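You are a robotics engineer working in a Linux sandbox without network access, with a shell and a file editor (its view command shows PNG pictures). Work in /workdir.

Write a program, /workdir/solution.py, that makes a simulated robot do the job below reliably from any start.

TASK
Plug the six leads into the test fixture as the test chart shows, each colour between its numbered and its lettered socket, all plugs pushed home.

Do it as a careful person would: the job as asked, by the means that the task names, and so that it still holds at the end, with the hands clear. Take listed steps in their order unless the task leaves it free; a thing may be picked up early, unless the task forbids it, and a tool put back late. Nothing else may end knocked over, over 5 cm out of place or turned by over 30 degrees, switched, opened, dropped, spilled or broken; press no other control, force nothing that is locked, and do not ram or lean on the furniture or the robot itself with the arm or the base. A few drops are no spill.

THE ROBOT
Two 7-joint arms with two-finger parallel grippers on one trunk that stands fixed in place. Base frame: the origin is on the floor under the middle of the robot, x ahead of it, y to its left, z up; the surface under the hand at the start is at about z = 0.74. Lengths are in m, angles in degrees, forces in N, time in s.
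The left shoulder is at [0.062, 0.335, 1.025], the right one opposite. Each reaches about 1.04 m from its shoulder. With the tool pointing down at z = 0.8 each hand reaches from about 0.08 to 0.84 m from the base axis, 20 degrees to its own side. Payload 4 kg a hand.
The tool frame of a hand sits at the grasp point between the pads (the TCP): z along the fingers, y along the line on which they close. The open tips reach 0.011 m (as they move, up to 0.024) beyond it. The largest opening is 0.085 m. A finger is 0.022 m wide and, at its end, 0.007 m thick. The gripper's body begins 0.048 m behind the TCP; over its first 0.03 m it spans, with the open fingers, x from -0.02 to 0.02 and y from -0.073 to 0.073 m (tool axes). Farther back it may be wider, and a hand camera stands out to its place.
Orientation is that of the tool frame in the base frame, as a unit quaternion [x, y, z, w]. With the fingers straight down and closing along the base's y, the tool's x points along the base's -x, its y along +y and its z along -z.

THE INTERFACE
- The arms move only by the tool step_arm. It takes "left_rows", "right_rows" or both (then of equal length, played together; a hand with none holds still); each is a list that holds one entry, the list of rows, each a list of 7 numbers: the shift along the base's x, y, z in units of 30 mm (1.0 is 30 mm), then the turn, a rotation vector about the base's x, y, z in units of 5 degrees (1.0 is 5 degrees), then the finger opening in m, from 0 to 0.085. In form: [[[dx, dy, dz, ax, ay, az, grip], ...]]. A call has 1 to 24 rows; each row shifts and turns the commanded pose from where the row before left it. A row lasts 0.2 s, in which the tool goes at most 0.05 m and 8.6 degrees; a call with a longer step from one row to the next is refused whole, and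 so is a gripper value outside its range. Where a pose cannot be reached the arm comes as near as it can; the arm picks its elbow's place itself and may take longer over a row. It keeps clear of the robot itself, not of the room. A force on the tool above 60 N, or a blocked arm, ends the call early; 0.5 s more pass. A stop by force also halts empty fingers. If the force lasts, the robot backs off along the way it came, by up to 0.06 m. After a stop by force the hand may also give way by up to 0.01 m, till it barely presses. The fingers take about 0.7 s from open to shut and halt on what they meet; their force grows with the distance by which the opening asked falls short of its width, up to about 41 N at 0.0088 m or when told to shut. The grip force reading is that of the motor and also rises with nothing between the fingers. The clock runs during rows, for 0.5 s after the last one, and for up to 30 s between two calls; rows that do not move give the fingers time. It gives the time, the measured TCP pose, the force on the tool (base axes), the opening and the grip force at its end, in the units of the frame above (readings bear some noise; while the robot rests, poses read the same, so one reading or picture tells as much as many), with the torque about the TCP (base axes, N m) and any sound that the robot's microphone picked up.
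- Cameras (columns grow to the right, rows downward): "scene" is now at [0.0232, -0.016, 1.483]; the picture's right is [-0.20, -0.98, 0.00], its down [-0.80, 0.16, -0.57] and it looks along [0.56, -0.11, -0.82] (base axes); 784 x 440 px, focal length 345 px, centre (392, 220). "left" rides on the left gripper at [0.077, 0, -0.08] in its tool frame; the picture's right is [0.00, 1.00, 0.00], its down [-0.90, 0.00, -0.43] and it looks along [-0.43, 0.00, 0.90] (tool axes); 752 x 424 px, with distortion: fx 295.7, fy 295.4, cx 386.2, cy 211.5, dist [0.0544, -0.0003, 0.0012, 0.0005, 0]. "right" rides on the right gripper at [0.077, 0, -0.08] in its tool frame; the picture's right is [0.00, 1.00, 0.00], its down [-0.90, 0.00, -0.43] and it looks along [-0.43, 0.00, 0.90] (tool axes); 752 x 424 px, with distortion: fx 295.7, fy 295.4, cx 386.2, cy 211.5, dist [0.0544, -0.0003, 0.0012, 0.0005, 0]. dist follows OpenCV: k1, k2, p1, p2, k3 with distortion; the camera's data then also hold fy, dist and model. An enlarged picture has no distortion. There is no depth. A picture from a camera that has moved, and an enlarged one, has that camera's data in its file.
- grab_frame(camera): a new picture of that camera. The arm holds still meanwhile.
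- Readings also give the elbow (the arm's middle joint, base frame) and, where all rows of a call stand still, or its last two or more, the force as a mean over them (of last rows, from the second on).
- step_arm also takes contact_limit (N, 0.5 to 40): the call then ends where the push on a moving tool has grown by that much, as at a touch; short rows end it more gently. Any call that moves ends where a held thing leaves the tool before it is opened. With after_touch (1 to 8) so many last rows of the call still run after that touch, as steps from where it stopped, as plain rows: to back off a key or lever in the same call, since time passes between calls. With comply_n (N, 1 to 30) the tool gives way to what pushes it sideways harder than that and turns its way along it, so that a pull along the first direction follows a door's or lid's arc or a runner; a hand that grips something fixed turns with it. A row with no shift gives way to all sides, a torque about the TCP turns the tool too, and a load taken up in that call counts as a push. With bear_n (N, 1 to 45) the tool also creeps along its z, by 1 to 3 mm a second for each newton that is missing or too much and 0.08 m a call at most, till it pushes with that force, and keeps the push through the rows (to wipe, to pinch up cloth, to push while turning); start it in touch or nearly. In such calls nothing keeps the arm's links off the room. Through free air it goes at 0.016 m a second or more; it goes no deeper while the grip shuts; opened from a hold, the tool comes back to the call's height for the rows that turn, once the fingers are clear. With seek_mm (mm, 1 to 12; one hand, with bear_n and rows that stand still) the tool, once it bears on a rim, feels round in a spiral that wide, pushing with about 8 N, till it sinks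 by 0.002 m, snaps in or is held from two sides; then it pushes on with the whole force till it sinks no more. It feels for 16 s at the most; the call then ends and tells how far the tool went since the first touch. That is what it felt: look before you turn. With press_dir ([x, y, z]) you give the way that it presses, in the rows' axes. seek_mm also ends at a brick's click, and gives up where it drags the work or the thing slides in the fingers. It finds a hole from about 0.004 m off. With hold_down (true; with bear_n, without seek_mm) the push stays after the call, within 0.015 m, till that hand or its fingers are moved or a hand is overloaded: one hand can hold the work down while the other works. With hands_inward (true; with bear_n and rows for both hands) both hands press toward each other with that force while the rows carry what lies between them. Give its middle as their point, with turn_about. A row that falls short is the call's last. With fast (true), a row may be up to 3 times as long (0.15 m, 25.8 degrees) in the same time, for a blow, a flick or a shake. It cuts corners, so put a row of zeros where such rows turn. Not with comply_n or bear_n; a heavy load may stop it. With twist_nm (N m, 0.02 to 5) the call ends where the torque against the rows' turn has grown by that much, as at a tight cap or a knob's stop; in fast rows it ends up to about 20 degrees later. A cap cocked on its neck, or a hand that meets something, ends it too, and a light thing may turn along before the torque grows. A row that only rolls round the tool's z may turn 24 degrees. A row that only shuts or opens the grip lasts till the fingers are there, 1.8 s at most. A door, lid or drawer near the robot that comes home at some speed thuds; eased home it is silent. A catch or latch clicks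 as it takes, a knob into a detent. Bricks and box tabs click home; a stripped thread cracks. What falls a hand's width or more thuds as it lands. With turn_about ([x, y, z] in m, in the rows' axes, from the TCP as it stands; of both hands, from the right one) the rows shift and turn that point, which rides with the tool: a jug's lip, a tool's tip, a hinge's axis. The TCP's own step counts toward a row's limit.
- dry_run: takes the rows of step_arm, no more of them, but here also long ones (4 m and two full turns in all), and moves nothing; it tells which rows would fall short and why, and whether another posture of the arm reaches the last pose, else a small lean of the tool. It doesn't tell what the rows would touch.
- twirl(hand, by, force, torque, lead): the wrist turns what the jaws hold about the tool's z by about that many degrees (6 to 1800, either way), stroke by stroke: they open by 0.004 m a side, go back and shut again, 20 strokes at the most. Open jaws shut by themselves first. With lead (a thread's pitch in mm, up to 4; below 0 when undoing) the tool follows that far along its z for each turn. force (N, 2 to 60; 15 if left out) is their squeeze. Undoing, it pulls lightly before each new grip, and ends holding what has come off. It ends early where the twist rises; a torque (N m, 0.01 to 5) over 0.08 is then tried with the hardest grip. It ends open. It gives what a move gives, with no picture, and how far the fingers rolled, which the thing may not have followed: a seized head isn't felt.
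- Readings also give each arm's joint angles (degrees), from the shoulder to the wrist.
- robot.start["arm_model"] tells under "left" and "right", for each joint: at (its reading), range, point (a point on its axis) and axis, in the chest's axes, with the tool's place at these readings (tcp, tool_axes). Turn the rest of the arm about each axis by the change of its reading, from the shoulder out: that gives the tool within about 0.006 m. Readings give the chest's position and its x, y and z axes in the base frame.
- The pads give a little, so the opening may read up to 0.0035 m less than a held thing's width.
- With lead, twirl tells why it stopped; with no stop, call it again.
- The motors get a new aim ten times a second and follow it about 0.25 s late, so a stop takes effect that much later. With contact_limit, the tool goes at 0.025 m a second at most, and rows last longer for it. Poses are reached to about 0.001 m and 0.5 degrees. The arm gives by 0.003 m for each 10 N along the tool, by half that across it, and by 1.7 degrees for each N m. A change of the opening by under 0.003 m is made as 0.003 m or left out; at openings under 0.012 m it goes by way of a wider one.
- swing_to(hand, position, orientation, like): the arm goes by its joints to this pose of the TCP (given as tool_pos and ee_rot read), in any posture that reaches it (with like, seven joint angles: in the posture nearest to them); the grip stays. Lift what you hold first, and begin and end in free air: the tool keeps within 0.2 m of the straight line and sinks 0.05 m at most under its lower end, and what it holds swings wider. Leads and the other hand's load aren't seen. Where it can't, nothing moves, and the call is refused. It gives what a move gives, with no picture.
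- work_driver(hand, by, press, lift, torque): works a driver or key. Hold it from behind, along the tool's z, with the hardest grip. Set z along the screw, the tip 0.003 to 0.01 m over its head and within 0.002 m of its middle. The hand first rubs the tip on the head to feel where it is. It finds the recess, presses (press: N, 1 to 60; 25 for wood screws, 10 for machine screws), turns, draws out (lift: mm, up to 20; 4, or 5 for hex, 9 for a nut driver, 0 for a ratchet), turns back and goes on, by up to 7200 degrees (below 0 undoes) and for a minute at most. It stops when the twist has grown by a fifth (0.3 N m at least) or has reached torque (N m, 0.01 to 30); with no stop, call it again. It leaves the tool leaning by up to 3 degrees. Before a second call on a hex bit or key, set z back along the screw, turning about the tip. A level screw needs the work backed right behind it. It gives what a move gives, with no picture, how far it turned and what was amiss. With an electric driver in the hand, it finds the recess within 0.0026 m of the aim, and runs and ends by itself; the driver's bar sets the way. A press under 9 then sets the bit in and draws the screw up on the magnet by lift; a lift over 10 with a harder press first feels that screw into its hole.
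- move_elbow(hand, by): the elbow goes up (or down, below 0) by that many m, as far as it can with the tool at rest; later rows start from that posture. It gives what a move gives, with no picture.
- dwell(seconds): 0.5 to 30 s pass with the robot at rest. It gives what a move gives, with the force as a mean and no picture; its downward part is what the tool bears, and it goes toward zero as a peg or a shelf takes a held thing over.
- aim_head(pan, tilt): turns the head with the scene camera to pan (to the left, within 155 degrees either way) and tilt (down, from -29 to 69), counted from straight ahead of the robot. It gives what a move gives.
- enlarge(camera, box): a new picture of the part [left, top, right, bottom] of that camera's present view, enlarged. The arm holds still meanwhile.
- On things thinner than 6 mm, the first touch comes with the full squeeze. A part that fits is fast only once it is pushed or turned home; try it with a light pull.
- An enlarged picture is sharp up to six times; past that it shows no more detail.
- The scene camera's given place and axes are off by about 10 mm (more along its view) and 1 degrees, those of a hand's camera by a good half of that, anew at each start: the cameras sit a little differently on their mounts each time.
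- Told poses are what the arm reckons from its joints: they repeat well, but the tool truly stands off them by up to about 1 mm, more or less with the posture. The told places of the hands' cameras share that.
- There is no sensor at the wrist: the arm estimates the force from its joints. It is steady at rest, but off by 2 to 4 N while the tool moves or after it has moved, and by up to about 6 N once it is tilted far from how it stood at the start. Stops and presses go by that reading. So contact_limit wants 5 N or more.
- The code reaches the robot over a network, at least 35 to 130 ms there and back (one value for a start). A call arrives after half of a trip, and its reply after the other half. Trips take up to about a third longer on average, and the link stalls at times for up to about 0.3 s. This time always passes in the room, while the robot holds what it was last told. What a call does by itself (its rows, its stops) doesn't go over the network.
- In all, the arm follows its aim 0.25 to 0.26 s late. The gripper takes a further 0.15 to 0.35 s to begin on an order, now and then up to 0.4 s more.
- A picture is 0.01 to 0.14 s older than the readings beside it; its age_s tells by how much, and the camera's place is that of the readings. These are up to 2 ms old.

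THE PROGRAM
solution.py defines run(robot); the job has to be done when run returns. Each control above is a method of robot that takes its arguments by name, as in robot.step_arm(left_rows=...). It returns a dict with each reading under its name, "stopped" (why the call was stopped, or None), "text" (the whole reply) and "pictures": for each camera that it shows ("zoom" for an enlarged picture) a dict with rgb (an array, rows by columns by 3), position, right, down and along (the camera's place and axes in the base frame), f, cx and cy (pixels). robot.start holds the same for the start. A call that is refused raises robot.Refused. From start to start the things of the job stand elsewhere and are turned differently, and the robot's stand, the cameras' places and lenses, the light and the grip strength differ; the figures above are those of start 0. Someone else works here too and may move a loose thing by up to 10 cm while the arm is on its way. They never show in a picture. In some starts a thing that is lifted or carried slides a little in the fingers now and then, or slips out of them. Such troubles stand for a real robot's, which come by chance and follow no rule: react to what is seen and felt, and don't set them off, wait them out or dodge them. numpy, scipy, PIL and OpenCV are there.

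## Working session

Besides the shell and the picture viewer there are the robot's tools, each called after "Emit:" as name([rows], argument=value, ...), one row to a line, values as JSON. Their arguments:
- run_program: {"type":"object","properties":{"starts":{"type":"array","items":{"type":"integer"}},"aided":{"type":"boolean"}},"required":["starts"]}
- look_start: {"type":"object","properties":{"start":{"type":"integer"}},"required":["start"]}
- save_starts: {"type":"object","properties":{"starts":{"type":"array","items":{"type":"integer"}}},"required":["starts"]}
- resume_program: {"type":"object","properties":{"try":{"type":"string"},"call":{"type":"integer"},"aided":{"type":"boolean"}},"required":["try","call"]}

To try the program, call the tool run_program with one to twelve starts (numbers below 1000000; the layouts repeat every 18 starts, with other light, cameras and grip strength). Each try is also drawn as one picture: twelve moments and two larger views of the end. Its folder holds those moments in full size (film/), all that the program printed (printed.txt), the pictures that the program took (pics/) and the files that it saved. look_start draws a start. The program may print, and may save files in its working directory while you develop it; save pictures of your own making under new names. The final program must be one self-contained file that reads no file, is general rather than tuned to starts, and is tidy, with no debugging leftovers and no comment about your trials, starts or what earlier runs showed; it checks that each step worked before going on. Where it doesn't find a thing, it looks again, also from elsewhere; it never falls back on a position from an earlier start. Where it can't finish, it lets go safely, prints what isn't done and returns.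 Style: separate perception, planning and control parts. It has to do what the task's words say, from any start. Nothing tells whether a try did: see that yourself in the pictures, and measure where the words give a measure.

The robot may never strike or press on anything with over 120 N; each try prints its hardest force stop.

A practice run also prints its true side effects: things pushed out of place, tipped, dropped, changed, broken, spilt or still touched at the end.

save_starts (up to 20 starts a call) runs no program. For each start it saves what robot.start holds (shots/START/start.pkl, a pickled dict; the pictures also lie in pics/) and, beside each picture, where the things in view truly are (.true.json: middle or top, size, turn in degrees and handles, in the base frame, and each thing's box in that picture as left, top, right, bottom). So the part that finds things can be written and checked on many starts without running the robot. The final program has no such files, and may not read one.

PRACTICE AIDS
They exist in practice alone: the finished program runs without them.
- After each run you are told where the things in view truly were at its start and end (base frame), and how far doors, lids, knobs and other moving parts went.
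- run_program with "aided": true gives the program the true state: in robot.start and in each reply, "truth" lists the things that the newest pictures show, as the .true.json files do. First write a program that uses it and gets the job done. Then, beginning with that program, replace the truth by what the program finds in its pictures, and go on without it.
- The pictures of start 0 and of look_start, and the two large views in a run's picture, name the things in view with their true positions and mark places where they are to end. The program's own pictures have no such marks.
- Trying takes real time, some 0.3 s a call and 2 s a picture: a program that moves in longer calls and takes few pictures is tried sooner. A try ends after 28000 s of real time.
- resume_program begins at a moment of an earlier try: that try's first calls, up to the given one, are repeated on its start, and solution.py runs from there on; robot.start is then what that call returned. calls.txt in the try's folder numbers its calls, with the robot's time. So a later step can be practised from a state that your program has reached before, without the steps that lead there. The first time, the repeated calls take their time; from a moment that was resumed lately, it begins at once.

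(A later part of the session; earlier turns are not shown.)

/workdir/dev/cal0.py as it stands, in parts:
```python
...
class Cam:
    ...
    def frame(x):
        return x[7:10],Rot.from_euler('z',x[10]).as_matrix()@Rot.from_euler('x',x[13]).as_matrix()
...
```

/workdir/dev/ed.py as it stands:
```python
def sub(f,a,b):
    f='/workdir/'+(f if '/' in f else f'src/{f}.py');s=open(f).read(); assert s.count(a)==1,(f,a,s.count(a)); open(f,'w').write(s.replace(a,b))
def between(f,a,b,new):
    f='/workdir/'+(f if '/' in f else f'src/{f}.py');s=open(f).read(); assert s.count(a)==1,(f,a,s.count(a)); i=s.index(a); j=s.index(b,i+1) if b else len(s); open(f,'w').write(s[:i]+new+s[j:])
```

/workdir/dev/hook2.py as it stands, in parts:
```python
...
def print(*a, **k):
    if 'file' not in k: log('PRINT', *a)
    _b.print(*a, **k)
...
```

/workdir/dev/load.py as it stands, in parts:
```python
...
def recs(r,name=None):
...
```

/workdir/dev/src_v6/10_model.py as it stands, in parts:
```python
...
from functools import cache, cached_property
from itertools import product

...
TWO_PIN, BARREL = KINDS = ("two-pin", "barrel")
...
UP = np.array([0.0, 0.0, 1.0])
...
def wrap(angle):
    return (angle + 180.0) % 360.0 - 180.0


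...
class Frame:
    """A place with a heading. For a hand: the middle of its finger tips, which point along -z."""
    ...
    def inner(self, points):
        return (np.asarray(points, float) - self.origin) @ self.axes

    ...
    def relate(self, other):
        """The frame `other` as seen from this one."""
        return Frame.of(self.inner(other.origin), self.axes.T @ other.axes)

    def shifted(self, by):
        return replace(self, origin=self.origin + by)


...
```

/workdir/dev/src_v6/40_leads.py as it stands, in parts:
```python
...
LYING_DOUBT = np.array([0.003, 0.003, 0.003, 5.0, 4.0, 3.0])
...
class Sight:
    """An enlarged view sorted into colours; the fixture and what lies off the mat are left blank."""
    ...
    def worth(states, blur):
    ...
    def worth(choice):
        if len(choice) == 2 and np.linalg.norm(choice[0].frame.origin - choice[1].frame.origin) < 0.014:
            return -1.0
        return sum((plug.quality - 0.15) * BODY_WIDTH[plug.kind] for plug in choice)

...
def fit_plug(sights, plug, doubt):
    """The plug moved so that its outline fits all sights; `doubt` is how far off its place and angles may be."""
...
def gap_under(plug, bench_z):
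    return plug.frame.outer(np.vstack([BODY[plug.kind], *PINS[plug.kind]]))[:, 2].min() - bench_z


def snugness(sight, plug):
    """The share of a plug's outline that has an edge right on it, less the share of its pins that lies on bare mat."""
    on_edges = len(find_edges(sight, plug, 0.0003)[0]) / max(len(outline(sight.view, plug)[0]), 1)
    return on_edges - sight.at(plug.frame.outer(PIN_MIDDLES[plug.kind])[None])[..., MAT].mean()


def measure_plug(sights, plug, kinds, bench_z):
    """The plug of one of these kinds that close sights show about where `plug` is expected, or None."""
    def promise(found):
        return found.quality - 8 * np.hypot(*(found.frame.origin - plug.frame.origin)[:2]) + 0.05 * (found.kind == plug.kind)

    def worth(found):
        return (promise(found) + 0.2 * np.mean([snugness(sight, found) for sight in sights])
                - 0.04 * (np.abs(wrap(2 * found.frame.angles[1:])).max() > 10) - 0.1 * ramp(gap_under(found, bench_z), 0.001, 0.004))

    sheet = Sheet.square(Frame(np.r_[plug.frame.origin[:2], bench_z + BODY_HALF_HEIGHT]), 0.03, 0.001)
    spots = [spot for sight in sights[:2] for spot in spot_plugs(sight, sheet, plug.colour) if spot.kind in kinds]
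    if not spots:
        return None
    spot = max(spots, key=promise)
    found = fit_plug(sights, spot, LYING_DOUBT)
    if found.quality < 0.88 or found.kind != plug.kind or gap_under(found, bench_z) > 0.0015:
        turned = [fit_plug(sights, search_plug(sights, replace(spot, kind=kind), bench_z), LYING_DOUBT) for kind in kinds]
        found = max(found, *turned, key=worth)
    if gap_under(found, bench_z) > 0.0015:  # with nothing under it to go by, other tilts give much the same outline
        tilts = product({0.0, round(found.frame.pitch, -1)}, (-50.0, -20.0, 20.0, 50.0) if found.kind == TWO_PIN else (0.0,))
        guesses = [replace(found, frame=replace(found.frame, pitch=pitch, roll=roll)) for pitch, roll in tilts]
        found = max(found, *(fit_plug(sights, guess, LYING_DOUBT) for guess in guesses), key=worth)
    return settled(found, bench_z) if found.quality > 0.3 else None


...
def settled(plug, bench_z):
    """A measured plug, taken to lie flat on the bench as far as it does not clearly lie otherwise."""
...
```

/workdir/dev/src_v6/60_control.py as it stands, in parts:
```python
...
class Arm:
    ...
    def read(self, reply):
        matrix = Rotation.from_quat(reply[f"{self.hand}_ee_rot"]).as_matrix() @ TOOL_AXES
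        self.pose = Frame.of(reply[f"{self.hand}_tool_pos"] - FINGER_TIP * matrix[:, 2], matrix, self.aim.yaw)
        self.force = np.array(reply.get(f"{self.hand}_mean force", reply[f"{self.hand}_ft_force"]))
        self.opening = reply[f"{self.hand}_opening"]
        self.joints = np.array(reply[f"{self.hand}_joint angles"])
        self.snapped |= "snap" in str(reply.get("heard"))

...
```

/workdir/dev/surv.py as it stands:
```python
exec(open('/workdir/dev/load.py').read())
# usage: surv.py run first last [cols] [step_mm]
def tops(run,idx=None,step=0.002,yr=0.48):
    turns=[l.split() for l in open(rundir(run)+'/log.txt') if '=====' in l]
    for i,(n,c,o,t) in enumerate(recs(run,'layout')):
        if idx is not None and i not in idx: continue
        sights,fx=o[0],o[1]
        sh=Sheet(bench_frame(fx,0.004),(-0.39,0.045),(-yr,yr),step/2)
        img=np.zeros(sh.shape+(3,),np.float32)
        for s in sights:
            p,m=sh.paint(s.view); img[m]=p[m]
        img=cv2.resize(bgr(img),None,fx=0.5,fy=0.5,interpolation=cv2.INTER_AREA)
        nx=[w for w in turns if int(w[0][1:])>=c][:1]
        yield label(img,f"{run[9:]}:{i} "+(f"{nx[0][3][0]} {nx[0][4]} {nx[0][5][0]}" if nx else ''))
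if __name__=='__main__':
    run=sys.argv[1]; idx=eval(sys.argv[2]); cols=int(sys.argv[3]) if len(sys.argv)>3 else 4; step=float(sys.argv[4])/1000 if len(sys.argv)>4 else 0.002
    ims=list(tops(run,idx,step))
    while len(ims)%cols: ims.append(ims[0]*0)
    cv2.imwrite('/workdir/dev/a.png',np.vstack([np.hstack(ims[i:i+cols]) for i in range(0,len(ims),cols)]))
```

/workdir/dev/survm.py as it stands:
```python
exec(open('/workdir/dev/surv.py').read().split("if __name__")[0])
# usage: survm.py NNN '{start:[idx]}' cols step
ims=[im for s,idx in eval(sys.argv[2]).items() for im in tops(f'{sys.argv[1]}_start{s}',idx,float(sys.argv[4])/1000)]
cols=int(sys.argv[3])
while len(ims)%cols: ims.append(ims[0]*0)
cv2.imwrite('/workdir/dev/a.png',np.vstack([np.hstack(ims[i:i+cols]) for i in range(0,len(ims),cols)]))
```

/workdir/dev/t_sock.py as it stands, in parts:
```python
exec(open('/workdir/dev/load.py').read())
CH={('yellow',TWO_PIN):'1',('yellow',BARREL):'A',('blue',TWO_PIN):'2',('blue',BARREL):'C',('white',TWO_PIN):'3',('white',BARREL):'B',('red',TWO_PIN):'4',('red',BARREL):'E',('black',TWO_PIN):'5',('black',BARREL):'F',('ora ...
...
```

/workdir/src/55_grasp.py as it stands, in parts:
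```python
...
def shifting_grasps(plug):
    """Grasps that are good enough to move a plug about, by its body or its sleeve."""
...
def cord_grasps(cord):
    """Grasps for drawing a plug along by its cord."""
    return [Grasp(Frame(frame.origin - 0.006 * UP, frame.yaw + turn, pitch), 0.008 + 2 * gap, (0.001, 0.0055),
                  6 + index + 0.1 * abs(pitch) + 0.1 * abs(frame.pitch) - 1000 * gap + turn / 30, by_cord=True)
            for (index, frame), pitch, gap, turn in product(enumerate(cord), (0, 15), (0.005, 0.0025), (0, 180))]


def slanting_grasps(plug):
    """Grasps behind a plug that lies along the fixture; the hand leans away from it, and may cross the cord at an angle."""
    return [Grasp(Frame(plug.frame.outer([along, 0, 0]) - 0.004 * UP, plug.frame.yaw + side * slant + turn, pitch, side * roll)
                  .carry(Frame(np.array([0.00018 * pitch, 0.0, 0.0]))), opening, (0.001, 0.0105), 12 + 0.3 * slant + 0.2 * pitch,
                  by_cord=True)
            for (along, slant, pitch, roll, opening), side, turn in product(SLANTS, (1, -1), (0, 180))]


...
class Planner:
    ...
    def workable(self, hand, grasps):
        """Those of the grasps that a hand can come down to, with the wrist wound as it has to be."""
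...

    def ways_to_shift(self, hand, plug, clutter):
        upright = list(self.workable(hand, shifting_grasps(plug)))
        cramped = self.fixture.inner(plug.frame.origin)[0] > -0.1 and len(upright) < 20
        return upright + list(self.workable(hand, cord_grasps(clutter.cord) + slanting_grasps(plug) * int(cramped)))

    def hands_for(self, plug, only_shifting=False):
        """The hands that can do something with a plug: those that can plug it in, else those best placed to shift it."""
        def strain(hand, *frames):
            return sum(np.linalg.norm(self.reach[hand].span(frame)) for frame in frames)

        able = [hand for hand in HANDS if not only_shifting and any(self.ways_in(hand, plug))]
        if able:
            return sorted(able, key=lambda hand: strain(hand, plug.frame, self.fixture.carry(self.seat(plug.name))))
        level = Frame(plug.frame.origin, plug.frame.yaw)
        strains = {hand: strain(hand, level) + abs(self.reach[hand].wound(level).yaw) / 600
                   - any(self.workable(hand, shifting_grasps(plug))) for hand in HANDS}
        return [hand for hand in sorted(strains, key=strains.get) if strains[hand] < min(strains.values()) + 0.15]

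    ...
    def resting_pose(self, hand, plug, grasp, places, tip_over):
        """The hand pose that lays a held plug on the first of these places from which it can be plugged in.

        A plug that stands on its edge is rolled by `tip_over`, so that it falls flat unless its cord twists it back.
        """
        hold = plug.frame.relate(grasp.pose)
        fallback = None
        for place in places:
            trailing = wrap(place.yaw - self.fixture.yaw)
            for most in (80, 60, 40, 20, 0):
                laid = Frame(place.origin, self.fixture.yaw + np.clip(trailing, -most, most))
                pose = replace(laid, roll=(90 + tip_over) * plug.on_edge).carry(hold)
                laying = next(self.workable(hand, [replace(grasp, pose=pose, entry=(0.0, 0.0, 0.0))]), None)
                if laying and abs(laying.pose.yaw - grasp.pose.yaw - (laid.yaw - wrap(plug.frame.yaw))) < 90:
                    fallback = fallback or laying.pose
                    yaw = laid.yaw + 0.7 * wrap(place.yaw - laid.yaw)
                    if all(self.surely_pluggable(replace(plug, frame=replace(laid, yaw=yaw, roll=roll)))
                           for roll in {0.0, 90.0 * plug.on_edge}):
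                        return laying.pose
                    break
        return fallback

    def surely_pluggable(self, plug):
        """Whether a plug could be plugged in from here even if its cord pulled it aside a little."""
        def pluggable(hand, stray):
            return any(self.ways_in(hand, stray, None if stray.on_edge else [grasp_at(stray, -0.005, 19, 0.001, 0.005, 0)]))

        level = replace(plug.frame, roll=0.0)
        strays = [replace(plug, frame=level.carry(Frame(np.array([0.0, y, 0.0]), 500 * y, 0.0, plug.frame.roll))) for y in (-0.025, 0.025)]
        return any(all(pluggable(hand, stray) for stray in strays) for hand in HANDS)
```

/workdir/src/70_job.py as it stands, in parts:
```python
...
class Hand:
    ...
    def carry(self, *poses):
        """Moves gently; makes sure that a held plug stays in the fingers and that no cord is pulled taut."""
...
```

```bash
cd /workdir; python3 dev/turns.py 022; python3 dev/turns.py 022_start63 '[0,1,2,3,4,5]' 200; cd dev; python3 gv.py 022 '{63:[0,1,2,3,4,5]}'
```

```text
63: 0.bT:se 1.bT:R~ 2.bT:!t2m 3.bT:!t2m 4.bT:!t2m 5.bT:eR
[6 1700s] ===== plain blue two-pin (567.9 -94.3 746.7 | -75.0 0.0 0.0) q0.89
[15 1713s] measure_plug blue two-pin (567.3 -93.5 746.4 | -78.1 0.0 -0.0) q0.79 (3.0s)
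[15 1713s] inspect right
[15 1713s] way_out [-42.  17.   5.] stay=True
[20 1724s] grasp (-26.0 -1.0 -1.2 | 0.0 -0.0 19.0) open 14 yaw -78 snag 3 entry [-24.   0.  14.]
[22 1727s] took (25.5 0.0 0.6 | 0.0 -0.1 0.0) 7.2
[30 1746s] __init__ blut(-102,-170,-105,q0.7)
[30 1746s] ===== plain blue two-pin (522.9 -80.3 746.7 | -105.0 0.0 0.0) q0.68
[39 1760s] measure_plug blue two-pin (524.0 -78.9 746.4 | -103.5 -0.0 0.0) q0.86 (2.7s)
[39 1760s] inspect right
[39 1760s] way_out [-60. -25.   5.] stay=False
[43 1767s] grasp (-28.0 -0.0 -5.8 | 0.0 -0.0 0.0) open 14 yaw -103 snag 0 entry [0. 0. 0.]
[44 1767s] fit_plug 1 blue two-pin (524.7 -79.0 745.8 | -104.7 0.0 0.0) q0.66 moved (-0.1 0.7 -0.6 | -1.2 0.0 0.0) (0.1s)
[46 1771s] took (27.5 0.0 5.7 | 0.0 0.0 0.0) 6.5
[50 1779s] resting_pose (310.3 72.9 740.9 | 79.9 -0.0 -0.0)
[51 1782s]    step_arm stopped in row 8 (right hand): the force on the tool changed by as much as was asked; the commanded pose now lies on the row's line, as far along as the tool got
[52 1785s] give_slack SLACK
[61 1814s] __init__ blut(-302,-49,-82,q0.9)
[61 1814s] ===== plain blue two-pin (323.1 41.0 746.7 | -82.5 0.0 0.0) q0.93
[70 1827s] measure_plug blue two-pin (322.7 39.8 747.7 | -84.6 -0.0 -5.6) q0.94 (1.4s)
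[70 1827s] inspect left
[82 1849s] measure_plug blue two-pin (321.7 40.8 746.9 | -83.5 -0.0 -3.4) q0.93 (1.9s)
[82 1849s] inspect right
[82 1849s] way_out [-6. 14.  5.] stay=False
[86 1857s] grasp (-3.0 0.0 -4.9 | 0.0 -0.0 0.0) open 29 yaw -84 snag 0 entry [0. 0. 0.]
[87 1857s] fit_plug 1 blue two-pin (321.3 42.3 750.5 | -83.7 -0.0 -3.4) q0.95 moved (-1.5 -0.4 3.6 | -0.2 -0.0 -0.0) (0.1s)
[90 1861s] PRINT blue two-pin plug: the fingers shut to 21.6 mm
[95 1874s] __init__ blut(-302,-49,-82,q0.9)
[95 1874s] ===== plain blue two-pin (323.1 41.0 746.7 | -82.5 0.0 0.0) q0.94
[104 1886s] measure_plug blue two-pin (323.4 39.5 747.3 | -83.2 -0.0 -2.2) q0.93 (1.9s)
[104 1886s] inspect left
[116 1911s] measure_plug blue two-pin (322.3 40.7 746.6 | -81.8 -0.0 -1.4) q0.93 (1.9s)
[116 1911s] inspect right
[116 1911s] way_out [-6. 14.  5.] stay=False
[120 1918s] grasp (6.0 0.0 -5.4 | 0.0 -0.0 0.0) open 29 yaw -82 snag 0 entry [0. 0. 0.]
[121 1918s] fit_plug 1 blue two-pin (321.8 42.7 753.1 | -82.6 -0.0 -1.4) q0.93 moved (-2.1 -0.4 6.5 | -0.8 -0.0 -0.0) (0.1s)
[124 1923s] PRINT blue two-pin plug: the fingers shut to 22.1 mm
[129 1937s] __init__ blut(-301,-50,-82,q0.9)
[129 1937s] ===== plain blue two-pin (324.1 40.0 746.7 | -82.5 0.0 0.0) q0.94
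[138 1951s] measure_plug blue two-pin (324.0 39.2 747.0 | -82.1 -0.0 -0.0) q0.94 (1.4s)
[138 1951s] inspect left
[138 1951s] way_out [-14.   6.   5.] stay=False
[143 1964s] grasp (14.0 0.0 -3.1 | 0.0 15.0 -0.0) open 29 yaw 278 snag 0 entry [0. 0. 0.]
[144 1964s] fit_plug 1 blue two-pin (323.1 42.3 752.5 | -81.5 -0.0 -0.0) q0.91 moved (-3.2 -0.5 5.5 | 0.6 -0.0 -0.0) (0.1s)
[147 1969s] PRINT blue two-pin plug: the fingers shut to 22.3 mm
[153 1986s] __init__ blut(-301,-49,-82,q0.9)
[153 1986s] ===== plain blue two-pin (324.1 41.0 746.7 | -82.5 0.0 0.0) q0.95
[162 2000s] measure_plug blue two-pin (324.9 39.5 747.0 | -80.8 -0.0 -0.0) q0.94 (1.8s)
[162 2000s] inspect left
[162 2000s] way_out [ 11. -11.   5.] stay=False
[168 2015s] grasp (-3.0 0.0 -3.1 | 0.0 15.0 0.0) open 29 yaw 279 snag 0 entry [12.  0. 14.]
[169 2015s] fit_plug 1 blue two-pin (325.1 42.4 749.6 | -82.2 -0.0 -0.0) q0.49 moved (-2.9 0.8 2.7 | -1.4 -0.0 -0.0) (0.1s)
[171 2018s] took (3.8 -0.0 2.2 | 0.0 -15.1 0.0) 19.2
[174 2024s] resting_pose (324.4 63.0 743.5 | 284.0 15.1 0.0)
[182 2058s] real 635
```

View /workdir/dev/b.png

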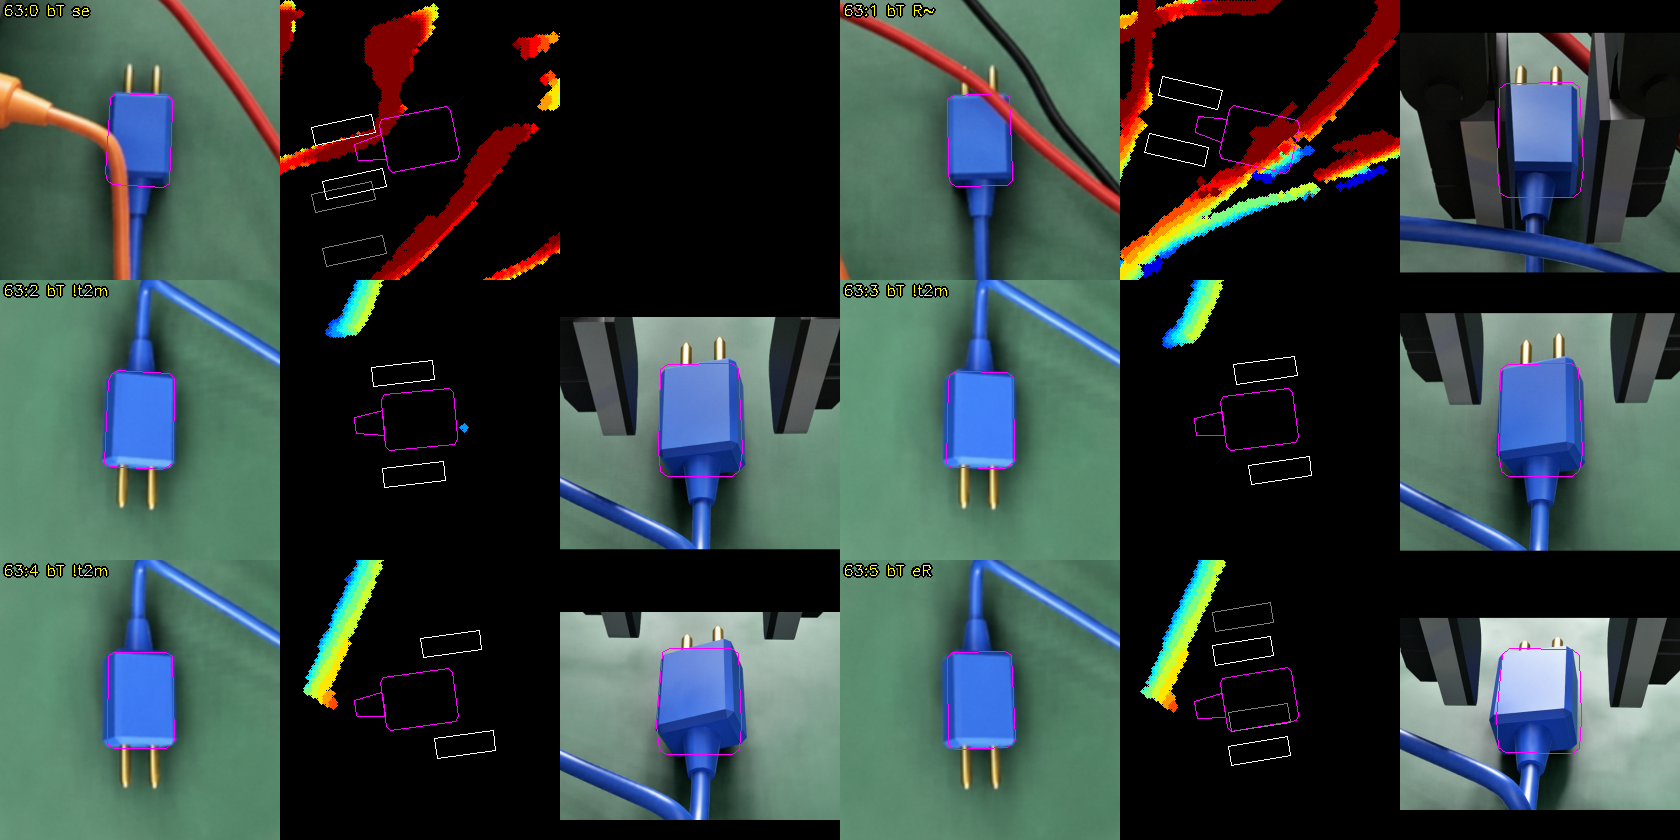

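```bash
cd /workdir
python3 dev/survm.py 022 '{63:[1,2,5]}' 2 1.2; python3 - <<'E'
import cv2,glob,numpy as np
a=cv2.imread('dev/a.png');f=sorted(glob.glob('runs/022_start63/film/*'))[-1];b=cv2.imread(f)[100:340,130:560]
h,w=a.shape[0]//2,a.shape[1]//2;a[h:,w:]=cv2.resize(b,(w,h));cv2.imwrite('dev/a.png',a)
E
```

```text
(no output)
```

View /workdir/dev/a.png

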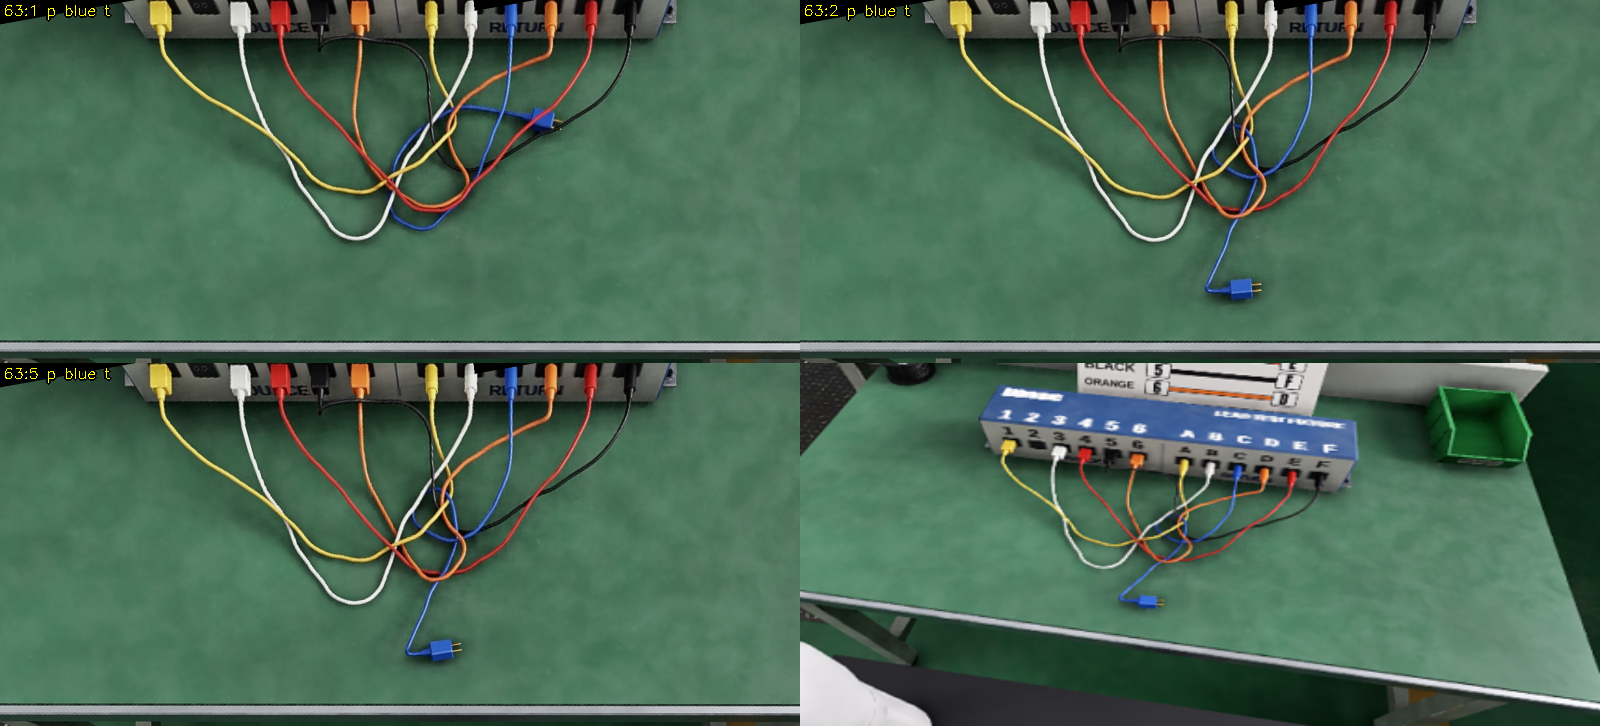

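```bash
cd /workdir && cat > dev/t_roll2.py <<'E'
exec(open('/workdir/dev/load.py').read())
for run in sys.argv[1:]:
  fx=next(recs(run,'layout'))[2][1]
  for n,c,o,t in recs(run,'measure_plug'):
    (S,p,kinds,bz),_,r=o
    if r is None or r.kind!=TWO_PIN or abs(r.frame.roll)>9: continue
    S=[Sight(x.view,fx) for x in S];out=[]
    for roll in 0,-18,18:
        g=replace(r,frame=replace(r.frame,roll=roll));g=replace(g,frame=g.frame.shifted((gap_under(r,bz)-gap_under(g,bz))*UP))
        f=fit_plug(S,g,LYING_DOUBT*[1,1,1,1,1,1+bool(roll)])
        sn=np.mean([snugness(s,f) for s in S])
        out.append(f'r{f.frame.roll:4.0f} q{f.quality:.2f} s{sn:.2f} g{gap_under(f,bz)*1000:4.1f} w{f.quality+.2*sn:.3f}')
    print(run[-2:],c,r.colour[:3],*out,sep=' | ')
E
python3 dev/t_roll2.py 022_start63 021_start42 021_start47 021_start55 021_start66
```

```text
63 | 15 | blu | r  -1 q0.79 s0.64 g-0.7 w0.914 | r  -4 q0.78 s0.66 g-1.0 w0.915 | r   6 q0.79 s0.60 g-1.3 w0.910
63 | 39 | blu | r   0 q0.86 s0.52 g-1.1 w0.963 | r  -9 q0.85 s0.46 g-1.5 w0.940 | r   7 q0.86 s0.52 g-1.8 w0.963
63 | 70 | blu | r  -8 q0.94 s0.40 g-0.7 w1.020 | r -16 q0.94 s0.37 g-1.0 w1.015 | r  11 q0.93 s0.17 g-1.5 w0.966
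63 | 82 | blu | r  -7 q0.93 s0.53 g-0.7 w1.038 | r -17 q0.93 s0.69 g-0.8 w1.073 | r  34 q0.91 s0.52 g-2.4 w1.009
63 | 104 | blu | r  -7 q0.93 s0.50 g-0.1 w1.030 | r -18 q0.94 s0.55 g-0.5 w1.044 | r  14 q0.93 s0.27 g-1.0 w0.979
63 | 116 | blu | r  -6 q0.93 s0.51 g-0.5 w1.034 | r -18 q0.94 s0.58 g-0.9 w1.055 | r  33 q0.91 s0.31 g-2.1 w0.973
63 | 138 | blu | r  -5 q0.94 s0.45 g 0.4 w1.033 | r -18 q0.95 s0.39 g-0.2 w1.028 | r  13 q0.94 s0.15 g-0.9 w0.966
63 | 162 | blu | r  -3 q0.94 s0.43 g 0.1 w1.030 | r -18 q0.96 s0.36 g-0.7 w1.030 | r  13 q0.94 s0.13 g-1.2 w0.971
42 | 108 | whi | r   0 q0.97 s0.96 g-0.9 w1.158 | r  -4 q0.97 s0.92 g-1.5 w1.150 | r   3 q0.97 s0.95 g-1.2 w1.156
42 | 219 | ora | r   0 q0.71 s0.34 g-1.5 w0.781 | r  -4 q0.72 s0.35 g-2.2 w0.787 | r   3 q0.71 s0.44 g-1.7 w0.799
42 | 263 | yel | r  -0 q0.91 s0.82 g-1.2 w1.072 | r  -2 q0.91 s0.81 g-1.4 w1.069 | r   3 q0.91 s0.75 g-1.6 w1.058
42 | 338 | bla | r   1 q0.78 s0.59 g-1.0 w0.893 | r  -7 q0.75 s0.59 g-2.4 w0.871 | r   7 q0.77 s0.63 g-1.5 w0.900
42 | 407 | red | r   0 q0.97 s0.37 g-0.7 w1.043 | r  -3 q0.97 s0.43 g-1.0 w1.054 | r   5 q0.97 s0.37 g-1.3 w1.043
42 | 477 | blu | r  -0 q0.96 s0.77 g-1.2 w1.118 | r  -4 q0.96 s0.69 g-1.7 w1.103 | r   7 q0.97 s0.63 g-2.1 w1.091
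42 | 548 | blu | r   1 q0.96 s0.70 g-0.9 w1.101 | r  -6 q0.96 s0.59 g-1.7 w1.080 | r   4 q0.96 s0.66 g-1.2 w1.093
47 | 191 | ora | r   1 q0.94 s0.67 g-1.7 w1.079 | r  -8 q0.94 s0.62 g-3.3 w1.062 | r   3 q0.94 s0.70 g-1.7 w1.084
47 | 234 | whi | r  -1 q0.96 s0.82 g-0.9 w1.118 | r  -5 q0.96 s0.84 g-1.3 w1.123 | r   4 q0.96 s0.76 g-1.2 w1.107
47 | 272 | yel | r  -0 q0.77 s0.68 g-0.4 w0.905 | r  -3 q0.77 s0.63 g-0.9 w0.895 | r  -1 q0.77 s0.67 g-0.3 w0.901
47 | 296 | yel | r   0 q0.85 s0.76 g-1.3 w1.004 | r -13 q0.84 s0.53 g-2.5 w0.943 | r   5 q0.85 s0.68 g-2.0 w0.983
47 | 374 | bla | r   2 q0.79 s0.30 g-0.2 w0.846 | r -10 q0.79 s0.28 g-1.3 w0.840 | r  13 q0.78 s-0.00 g-0.9 w0.778
47 | 477 | red | r  -1 q0.94 s0.24 g-1.0 w0.987 | r  -5 q0.94 s0.33 g-1.5 w1.004 | r   4 q0.94 s0.26 g-1.3 w0.989
47 | 561 | blu | r   0 q0.92 s0.84 g-1.2 w1.083 | r  -2 q0.91 s0.85 g-1.2 w1.083 | r   8 q0.91 s0.70 g-2.4 w1.054
47 | 631 | blu | r   0 q0.87 s0.85 g-1.1 w1.036 | r  -4 q0.87 s0.83 g-1.7 w1.033 | r   4 q0.87 s0.85 g-1.5 w1.035
55 | 106 | whi | r  -1 q0.96 s0.86 g-0.9 w1.136 | r  -4 q0.96 s0.87 g-1.3 w1.138 | r   4 q0.96 s0.76 g-1.2 w1.116
55 | 178 | ora | r  -0 q0.96 s0.18 g-0.4 w0.996 | r  -4 q0.96 s0.29 g-1.1 w1.020 | r   2 q0.96 s0.31 g-0.5 w1.024
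55 | 216 | yel | r  -0 q0.95 s0.75 g-0.7 w1.104 | r  -4 q0.95 s0.72 g-1.1 w1.097 | r   3 q0.95 s0.72 g-0.9 w1.098
55 | 254 | bla | r   1 q0.91 s0.48 g-0.3 w1.011 | r  -5 q0.91 s0.42 g-0.6 w0.991 | r   8 q0.91 s0.50 g-1.4 w1.013
55 | 279 | bla | r   1 q0.92 s0.57 g-0.3 w1.031 | r  -7 q0.90 s0.48 g-0.6 w0.999 | r   7 q0.92 s0.51 g-1.4 w1.017
55 | 304 | bla | r   1 q0.92 s0.60 g-0.2 w1.045 | r  -6 q0.92 s0.42 g-0.7 w1.003 | r   9 q0.92 s0.44 g-1.7 w1.006
55 | 329 | bla | r   2 q0.92 s0.59 g-1.1 w1.042 | r  -1 q0.92 s0.49 g-1.0 w1.017 | r  10 q0.93 s0.56 g-2.4 w1.038
55 | 610 | blu | r  -1 q0.96 s0.46 g-1.6 w1.052 | r  -4 q0.96 s0.56 g-1.8 w1.072 | r   8 q0.96 s0.41 g-2.9 w1.043
55 | 678 | blu | r  -1 q0.96 s0.41 g-0.8 w1.045 | r  -6 q0.96 s0.55 g-1.4 w1.073 | r   5 q0.96 s0.51 g-1.1 w1.065
55 | 750 | red | r   0 q0.97 s0.15 g-1.2 w0.996 | r  -7 q0.97 s0.32 g-2.0 w1.031 | r   4 q0.97 s0.18 g-1.6 w1.002
66 | 115 | ora | r  -1 q0.96 s0.34 g-1.0 w1.024 | r  -6 q0.96 s0.29 g-2.0 w1.015 | r   3 q0.95 s0.46 g-1.1 w1.046
66 | 154 | whi | r  -1 q0.96 s0.90 g 0.0 w1.144 | r  -3 q0.96 s0.89 g-0.2 w1.142 | r   1 q0.96 s0.85 g-0.1 w1.135
66 | 234 | yel | r  -1 q0.93 s0.87 g-1.1 w1.106 | r  -6 q0.93 s0.81 g-1.7 w1.096 | r  11 q0.92 s0.66 g-2.0 w1.051
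66 | 434 | red | r   0 q0.96 s0.23 g-0.5 w1.010 | r  -3 q0.96 s0.33 g-0.8 w1.030 | r   3 q0.96 s0.29 g-0.6 w1.023
66 | 539 | blu | r  -0 q0.93 s0.82 g 0.2 w1.098 | r  -4 q0.93 s0.81 g-0.3 w1.096 | r   7 q0.93 s0.73 g-0.8 w1.080
66 | 611 | blu | r  -2 q0.95 s0.88 g-0.9 w1.128 | r  -5 q0.95 s0.86 g-1.0 w1.125 | r  -0 q0.95 s0.86 g-0.8 w1.125
66 | 646 | bla | r  -1 q0.77 s0.61 g-1.2 w0.890 | r -12 q0.76 s0.48 g-1.5 w0.855 | r   9 q0.76 s0.59 g-1.6 w0.880
66 | 671 | bla | r   0 q0.82 s0.60 g-1.4 w0.943 | r  -8 q0.81 s0.65 g-1.5 w0.944 | r  10 q0.82 s0.60 g-2.3 w0.936
```

```bash
cd /workdir && python3 - <<'E'
exec(open('dev/ed.py').read())
sub('40_leads','''    return settled(found, bench_z) if found.quality > 0.3 else None''','''    lean = wrap(2 * found.frame.roll) / 2
    if found.kind == TWO_PIN and 1.5 < abs(lean) < 14:  # a fit that starts flat shows only a part of a slight roll
        guess = settled(replace(found, frame=replace(found.frame, roll=np.copysign(18.0, lean))), bench_z)
        rolled = fit_plug(sights, guess, LYING_DOUBT * [1, 1, 1, 1, 1, 2])
        if abs(rolled.frame.roll) > 14.5 and worth(rolled) > worth(found) - 0.055:
            found = rolled
    return settled(found, bench_z) if found.quality > 0.3 else None''')
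between('55_grasp','''    def ways_to_shift(self, hand, plug, clutter):''','''    def hands_for(''','''    def ways_to_shift(self, hand, plug, clutter):
        """The grasps with which a hand can move a plug; dearer if the wrist is wound too far to turn it toward the fixture."""
        upright = [replace(grasp, cost=grasp.cost + 15 * (abs(grasp.pose.yaw - wrap(plug.frame.yaw)) > 270))
                   for grasp in self.workable(hand, shifting_grasps(plug))]
        cramped = self.fixture.inner(plug.frame.origin)[0] > -0.1 and len(upright) < 20
        return upright + list(self.workable(hand, cord_grasps(clutter.cord) + (slanting_grasps(plug) if cramped else [])))

''')
between('55_grasp','''        hold = plug.frame.relate(grasp.pose)
''','''    def surely_pluggable''','''        def layings(place):
            for most in (80, 60, 40, 20, 0):
                laid = Frame(place.origin, self.fixture.yaw + np.clip(wrap(place.yaw - self.fixture.yaw), -most, most))
                pose = replace(laid, roll=(90 + tip_over) * plug.on_edge).carry(hold)
                for laying in self.workable(hand, [replace(grasp, pose=pose, entry=(0.0, 0.0, 0.0))]):
                    if abs(laying.pose.yaw - grasp.pose.yaw - (laid.yaw - wrap(plug.frame.yaw))) < 90:
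                        yield laid, laying.pose

        hold, places = plug.frame.relate(grasp.pose), list(places)
        for spring_back, choices, headings in ((0.7, places, 1), (0.1, places[:500:5], 5)):
            for place in choices:
                for laid, pose in islice(layings(place), headings):
                    yaw = laid.yaw + spring_back * wrap(place.yaw - laid.yaw)
                    if all(self.surely_pluggable(replace(plug, frame=replace(laid, yaw=yaw, roll=roll)))
                           for roll in {0.0, 90.0 * plug.on_edge}):
                        return pose
        return next((pose for place in places for _, pose in layings(place)), None)

''')
sub('10_model','from itertools import product','from itertools import islice, product')
E
python3 dev/x_resume.py 021_start63 801 8 "job.work()"
```

```text
(no output)
```

Emit:
resume_program(try="021_start63", call=801)

```text
start 63: the program ran to its end; ended at 2004 s after 164 calls; force stops 0; side effects: none; picture: runs/023_start63/film.png
truly, at the start (base frame, m): red test lead middle [0.424, 0.472, 0.743]; red two-pin plug middle [0.576, 0.439, 0.746], turned -113.0 degrees; red barrel plug middle [0.551, 0.384, 0.746], turned -113.0 degrees; white test lead middle [0.418, 0.209, 0.743]; white two-pin plug middle [0.551, 0.289, 0.746], turned -70.0 degrees; white barrel plug middle [0.571, 0.233, 0.746], turned -70.0 degrees; orange test lead middle [0.4, 0.101, 0.743]; orange two-pin plug middle [0.532, 0.183, 0.746], turned -69.0 degrees; orange barrel plug middle [0.552, 0.126, 0.746], turned -69.0 degrees; yellow test lead middle [0.412, -0.05, 0.744]; yellow two-pin plug middle [0.53, 0.046, 0.746], turned -68.0 degrees; yellow barrel plug middle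 [0.564, -0.004, 0.746], turned -61.0 degrees; black test lead middle [0.368, -0.034, 0.745]; black two-pin plug middle [0.522, -0.081, 0.747], turned -109.0 degrees; black barrel plug middle [0.485, -0.124, 0.747], turned -124.0 degrees; blue test lead middle [0.393, -0.171, 0.743]
truly, at the end (base frame, m): red test lead middle [0.494, 0.047, 0.763]; red two-pin plug middle [0.614, 0.22, 0.79], turned -90.0 degrees; red barrel plug middle [0.613, -0.13, 0.79], turned -91.0 degrees; white test lead middle [0.488, 0.15, 0.756]; white two-pin plug middle [0.613, 0.265, 0.79], turned -90.0 degrees; white barrel plug middle [0.613, 0.005, 0.79], turned -90.0 degrees; orange test lead middle [0.526, 0.072, 0.767]; orange two-pin plug middle [0.614, 0.13, 0.79], turned -90.0 degrees; orange barrel plug middle [0.613, -0.084, 0.79], turned -93.0 degrees; yellow test lead middle [0.508, 0.179, 0.761]; yellow two-pin plug middle [0.614, 0.355, 0.79], turned -89.0 degrees; yellow barrel plug middle [0.613, 0.05, 0.79], turned -89.0 degrees; black test lead middle [0.546, 0.023, 0.774]; black two-pin plug middle [0.614, 0.175, 0.79], turned 90.0 degrees; black barrel plug middle [0.613, -0.175, 0.79], turned -92.0 degrees; blue test lead middle [0.536, 0.127, 0.777]
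blue two-pin plug: it slipped in the fingers
```

```bash
cd /workdir; python3 dev/turns.py 023; python3 dev/turns.py 023_start63 '[1,2,3,4]' 180 | grep -v "inspect\|way_out"; python3 dev/x_resume.py 021_start50 600 6 "job.work()"
```

```text
63: 0.bT:se!itf 1.bT:se 2.bT:se 3.bT:R 4.bT:p10r-82p12r-83H+
[30 1740s] ===== plain blue two-pin (564.9 -93.3 746.7 | -82.5 0.0 0.0) q0.90
[39 1752s] measure_plug blue two-pin (565.1 -93.1 746.4 | -81.3 -0.0 0.0) q0.82 (2.2s)
[44 1761s] grasp (-26.0 -1.0 -1.2 | -0.0 -0.0 19.0) open 14 yaw -81 snag 3 entry [-8. -8. 14.]
[46 1764s] took (26.1 0.0 1.0 | 0.0 0.1 0.0) 7.2
[54 1781s] __init__ blut(-84,-162,-98,q0.8)
[54 1781s] ===== plain blue two-pin (540.9 -72.3 746.7 | -97.5 0.0 0.0) q0.79
[63 1794s] measure_plug blue two-pin (540.8 -71.6 746.4 | -96.9 -0.0 0.0) q0.88 (2.8s)
[68 1804s] grasp (-26.0 -0.1 -3.3 | 0.0 -0.0 10.0) open 14 yaw -97 snag 5 entry [-8. -8. 14.]
[70 1807s] took (26.4 0.0 3.7 | 0.0 0.1 0.0) 7.2
[78 1825s] __init__ blut(-111,-104,-105,q0.9)
[78 1825s] ===== plain blue two-pin (514.0 -14.2 746.7 | -105.0 0.0 0.0) q0.86
[87 1839s] measure_plug blue two-pin (513.9 -13.6 746.4 | -101.1 -0.0 0.0) q0.87 (2.9s)
[91 1848s] grasp (6.0 0.0 -5.8 | 0.0 -0.0 0.0) open 24 yaw -101 snag 10 entry [0. 0. 0.]
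[92 1848s] fit_plug 1 blue two-pin (513.5 -14.0 745.7 | -101.8 -0.0 0.0) q0.87 moved (0.4 -0.4 -0.7 | -0.6 -0.0 0.0) (0.1s)
[94 1851s] took (-6.0 0.0 5.7 | 0.0 0.0 0.0) 18.7
[98 1859s] resting_pose (346.2 115.9 740.9 | 79.9 -0.0 0.0)
[108 1889s] __init__ blut(-268,11,90,q0.9)
[108 1889s] ===== plain blue two-pin (357.1 101.0 746.7 | 90.0 0.0 0.0) q0.94
[117 1902s] measure_plug blue two-pin (355.5 99.2 752.7 | 93.9 10.5 -82.5) q0.93 (2.4s)
[129 1923s] measure_plug blue two-pin (354.3 101.3 752.4 | 94.2 11.9 -82.7) q0.75 (2.0s)
[133 1930s] grasp (14.0 5.8 -0.0 | -170.0 -0.0 -90.0) open 23 yaw -85 snag 8 entry [0. 0. 0.]
[134 1930s] fit_plug 1 blue two-pin (354.2 101.4 752.1 | 93.9 11.9 -82.7) q0.35 moved (0.0 0.3 0.0 | -0.0 -0.2 -0.1) (0.1s)
[136 1933s] took (14.6 0.0 3.4 | -180.0 10.1 90.0) 13.2
[147 1967s] hand_over left (7.7 0.0 2.9 | 0.0 -11.9 0.0) 19.2
[149 1976s] fit_plug 1 blue two-pin (488.7 309.4 828.0 | 0.0 -10.8 0.0) q0.76 moved (-0.1 -0.7 -0.8 | 0.0 1.1 -0.0) (0.1s)
[154 1987s]    step_arm heard: snap
[159 1992s] plug_in -17.0,-1.2,0.1/-0N -5.7,0.2,0.3/8N -4.6,0.5,0.3/12N -4.2,0.5,0.4/15N 0.2,0.3,0.3/16N*snap 0.2,0.2,0.1/2N 0.2,0.2,0.1/2N 0.2,0.2,0.1/2N 0.2,0.2,0.1/2N 1.1,0.8,0.
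[164 2004s] real 729
```

Emit:
resume_program(try="021_start50", call=600)

```text
start 50: the program ran to its end; ended at 1310 s after 141 calls; force stops 0; side effects: none; picture: runs/024_start50/film.png
truly, at the start (base frame, m): red test lead middle [0.363, 0.294, 0.742]; red two-pin plug middle [0.517, 0.317, 0.746], turned -93.0 degrees; red barrel plug middle [0.513, 0.257, 0.746], turned -93.0 degrees; white test lead middle [0.474, 0.207, 0.743]; white two-pin plug middle [0.629, 0.211, 0.746], turned -100.0 degrees; white barrel plug middle [0.618, 0.152, 0.746], turned -100.0 degrees; orange test lead middle [0.476, 0.068, 0.743]; orange two-pin plug middle [0.631, 0.06, 0.746], turned -104.0 degrees; orange barrel plug middle [0.616, 0.002, 0.746], turned -104.0 degrees; yellow test lead middle [0.441, -0.132, 0.743]; yellow two-pin plug middle [0.581, -0.064, 0.746], turned -76.0 degrees; yellow barrel plug middle [0.596, -0.123, 0.746], turned -76.0 degrees; black test lead middle [0.429, -0.236, 0.743]; black two-pin plug middle [0.569, -0.17, 0.746], turned -73.0 degrees; black barrel plug middle [0.582, -0.226, 0.746], turned -84.0 degrees; blue test lead middle [0.457, -0.293, 0.743]
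truly, at the end (base frame, m): red test lead middle [0.546, -0.06, 0.763]; red two-pin plug middle [0.664, 0.12, 0.79], turned -90.0 degrees; red barrel plug middle [0.663, -0.23, 0.79], turned -90.0 degrees; white test lead middle [0.532, 0.049, 0.76]; white two-pin plug middle [0.664, 0.165, 0.79], turned -90.0 degrees; white barrel plug middle [0.663, -0.095, 0.789], turned -91.0 degrees; orange test lead middle [0.539, -0.042, 0.758]; orange two-pin plug middle [0.664, 0.03, 0.79], turned -90.0 degrees; orange barrel plug middle [0.663, -0.185, 0.79], turned -92.0 degrees; yellow test lead middle [0.547, 0.068, 0.764]; yellow two-pin plug middle [0.664, 0.255, 0.79], turned -90.0 degrees; yellow barrel plug middle [0.663, -0.051, 0.789], turned -88.0 degrees; black test lead middle [0.575, -0.068, 0.777]; black two-pin plug middle [0.664, 0.075, 0.79], turned -89.0 degrees; black barrel plug middle [0.663, -0.274, 0.79], turned -93.0 degrees; blue test lead middle [0.572, 0.019, 0.784]
blue two-pin plug: something holds the right hand back
```

```bash
cd /workdir; grep -v "ORDER\|fit_plug\|cord_on\|raised\|stops so far\|inspect\|way_out" runs/024_start50/log.txt | cut -c1-170; python3 - <<'E'
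import cv2,glob,numpy as np
fs=sorted(glob.glob('runs/024_start50/film/*'))
ims=[cv2.imread(f)[60:320,100:560] for f in fs]
for i,f in zip(ims,fs): cv2.putText(i,f.split('_')[-1],(3,15),0,.5,(0,255,255))
cv2.imwrite('dev/a.png',np.vstack([np.hstack(ims[i:i+4]) for i in (4,8)]))
E
```

```text
[6 1033s] __init__  MISSING {('blue', 'two-pin')}
[63 1138s] __init__ blut(-298,-152,98,q0.8)
[63 1138s] ===== plain blue two-pin (376.5 -161.9 746.8 | 97.5 0.0 0.0) q0.82
[72 1149s] measure_plug blue two-pin (376.2 -161.8 749.9 | 99.5 0.0 -89.5) q0.92 (2.0s)
[76 1156s] grasp (14.0 5.8 -0.0 | 10.0 -0.0 90.0) open 23 yaw 100 snag 0 entry [0. 0. 0.]
[79 1159s] took (-15.0 -0.0 3.3 | 0.0 10.0 90.0) 12.7
[91 1198s] hand_over right (6.8 -0.0 1.9 | 0.0 -11.7 0.0) 19.2
[94 1213s]    step_arm right hand out of reach, approached as far as the arm can: row 5 (row 5: joint 4 at its end (1 is at the shoulder); short by 0.013 m and 0.0 degree
[94 1213s] give_slack SLACK
[95 1214s]    step_arm right hand out of reach, approached as far as the arm can: row 1 (row 1: joint 4 at its end (1 is at the shoulder); short by 0.01 m and 0.0 degrees
[95 1214s] give_slack SLACK
[95 1214s] plug_in -53.8,-2.0,35.4/-1N -45.9,-2.6,35.5/-1N
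[96 1215s] resting_pose (361.7 63.9 743.6 | 79.9 11.7 0.0)
[100 1231s] PRINT blue two-pin plug: something holds the right hand back
[105 1247s] __init__ blut(-310,81,68,q0.9)
[105 1247s] ===== plain blue two-pin (364.8 71.1 746.8 | 67.5 0.0 0.0) q0.88
[114 1260s] measure_plug blue two-pin (363.6 70.4 750.7 | 63.6 -9.9 17.3) q0.91 (1.0s)
[118 1266s] grasp (-5.0 -0.0 -3.2 | 0.0 12.0 0.0) open 29 yaw 60 snag 0 entry [0. 0. 0.]
[121 1269s] took (4.6 -0.0 2.0 | 0.0 -11.9 0.0) 19.2
[131 1294s]    step_arm heard: snap
[136 1299s] plug_in -17.7,0.6,-0.1/1N -7.1,-0.0,-0.0/11N -6.2,-0.1,0.0/14N -5.9,-0.0,0.0/16N -1.9,-0.0,-0.2/17N*snap -1.1,-0.1,-0.6/-1N -1.1,-0.1,-0.5/0N -1.1,-0.1,-0.5/0
[141 1310s] real 632
```

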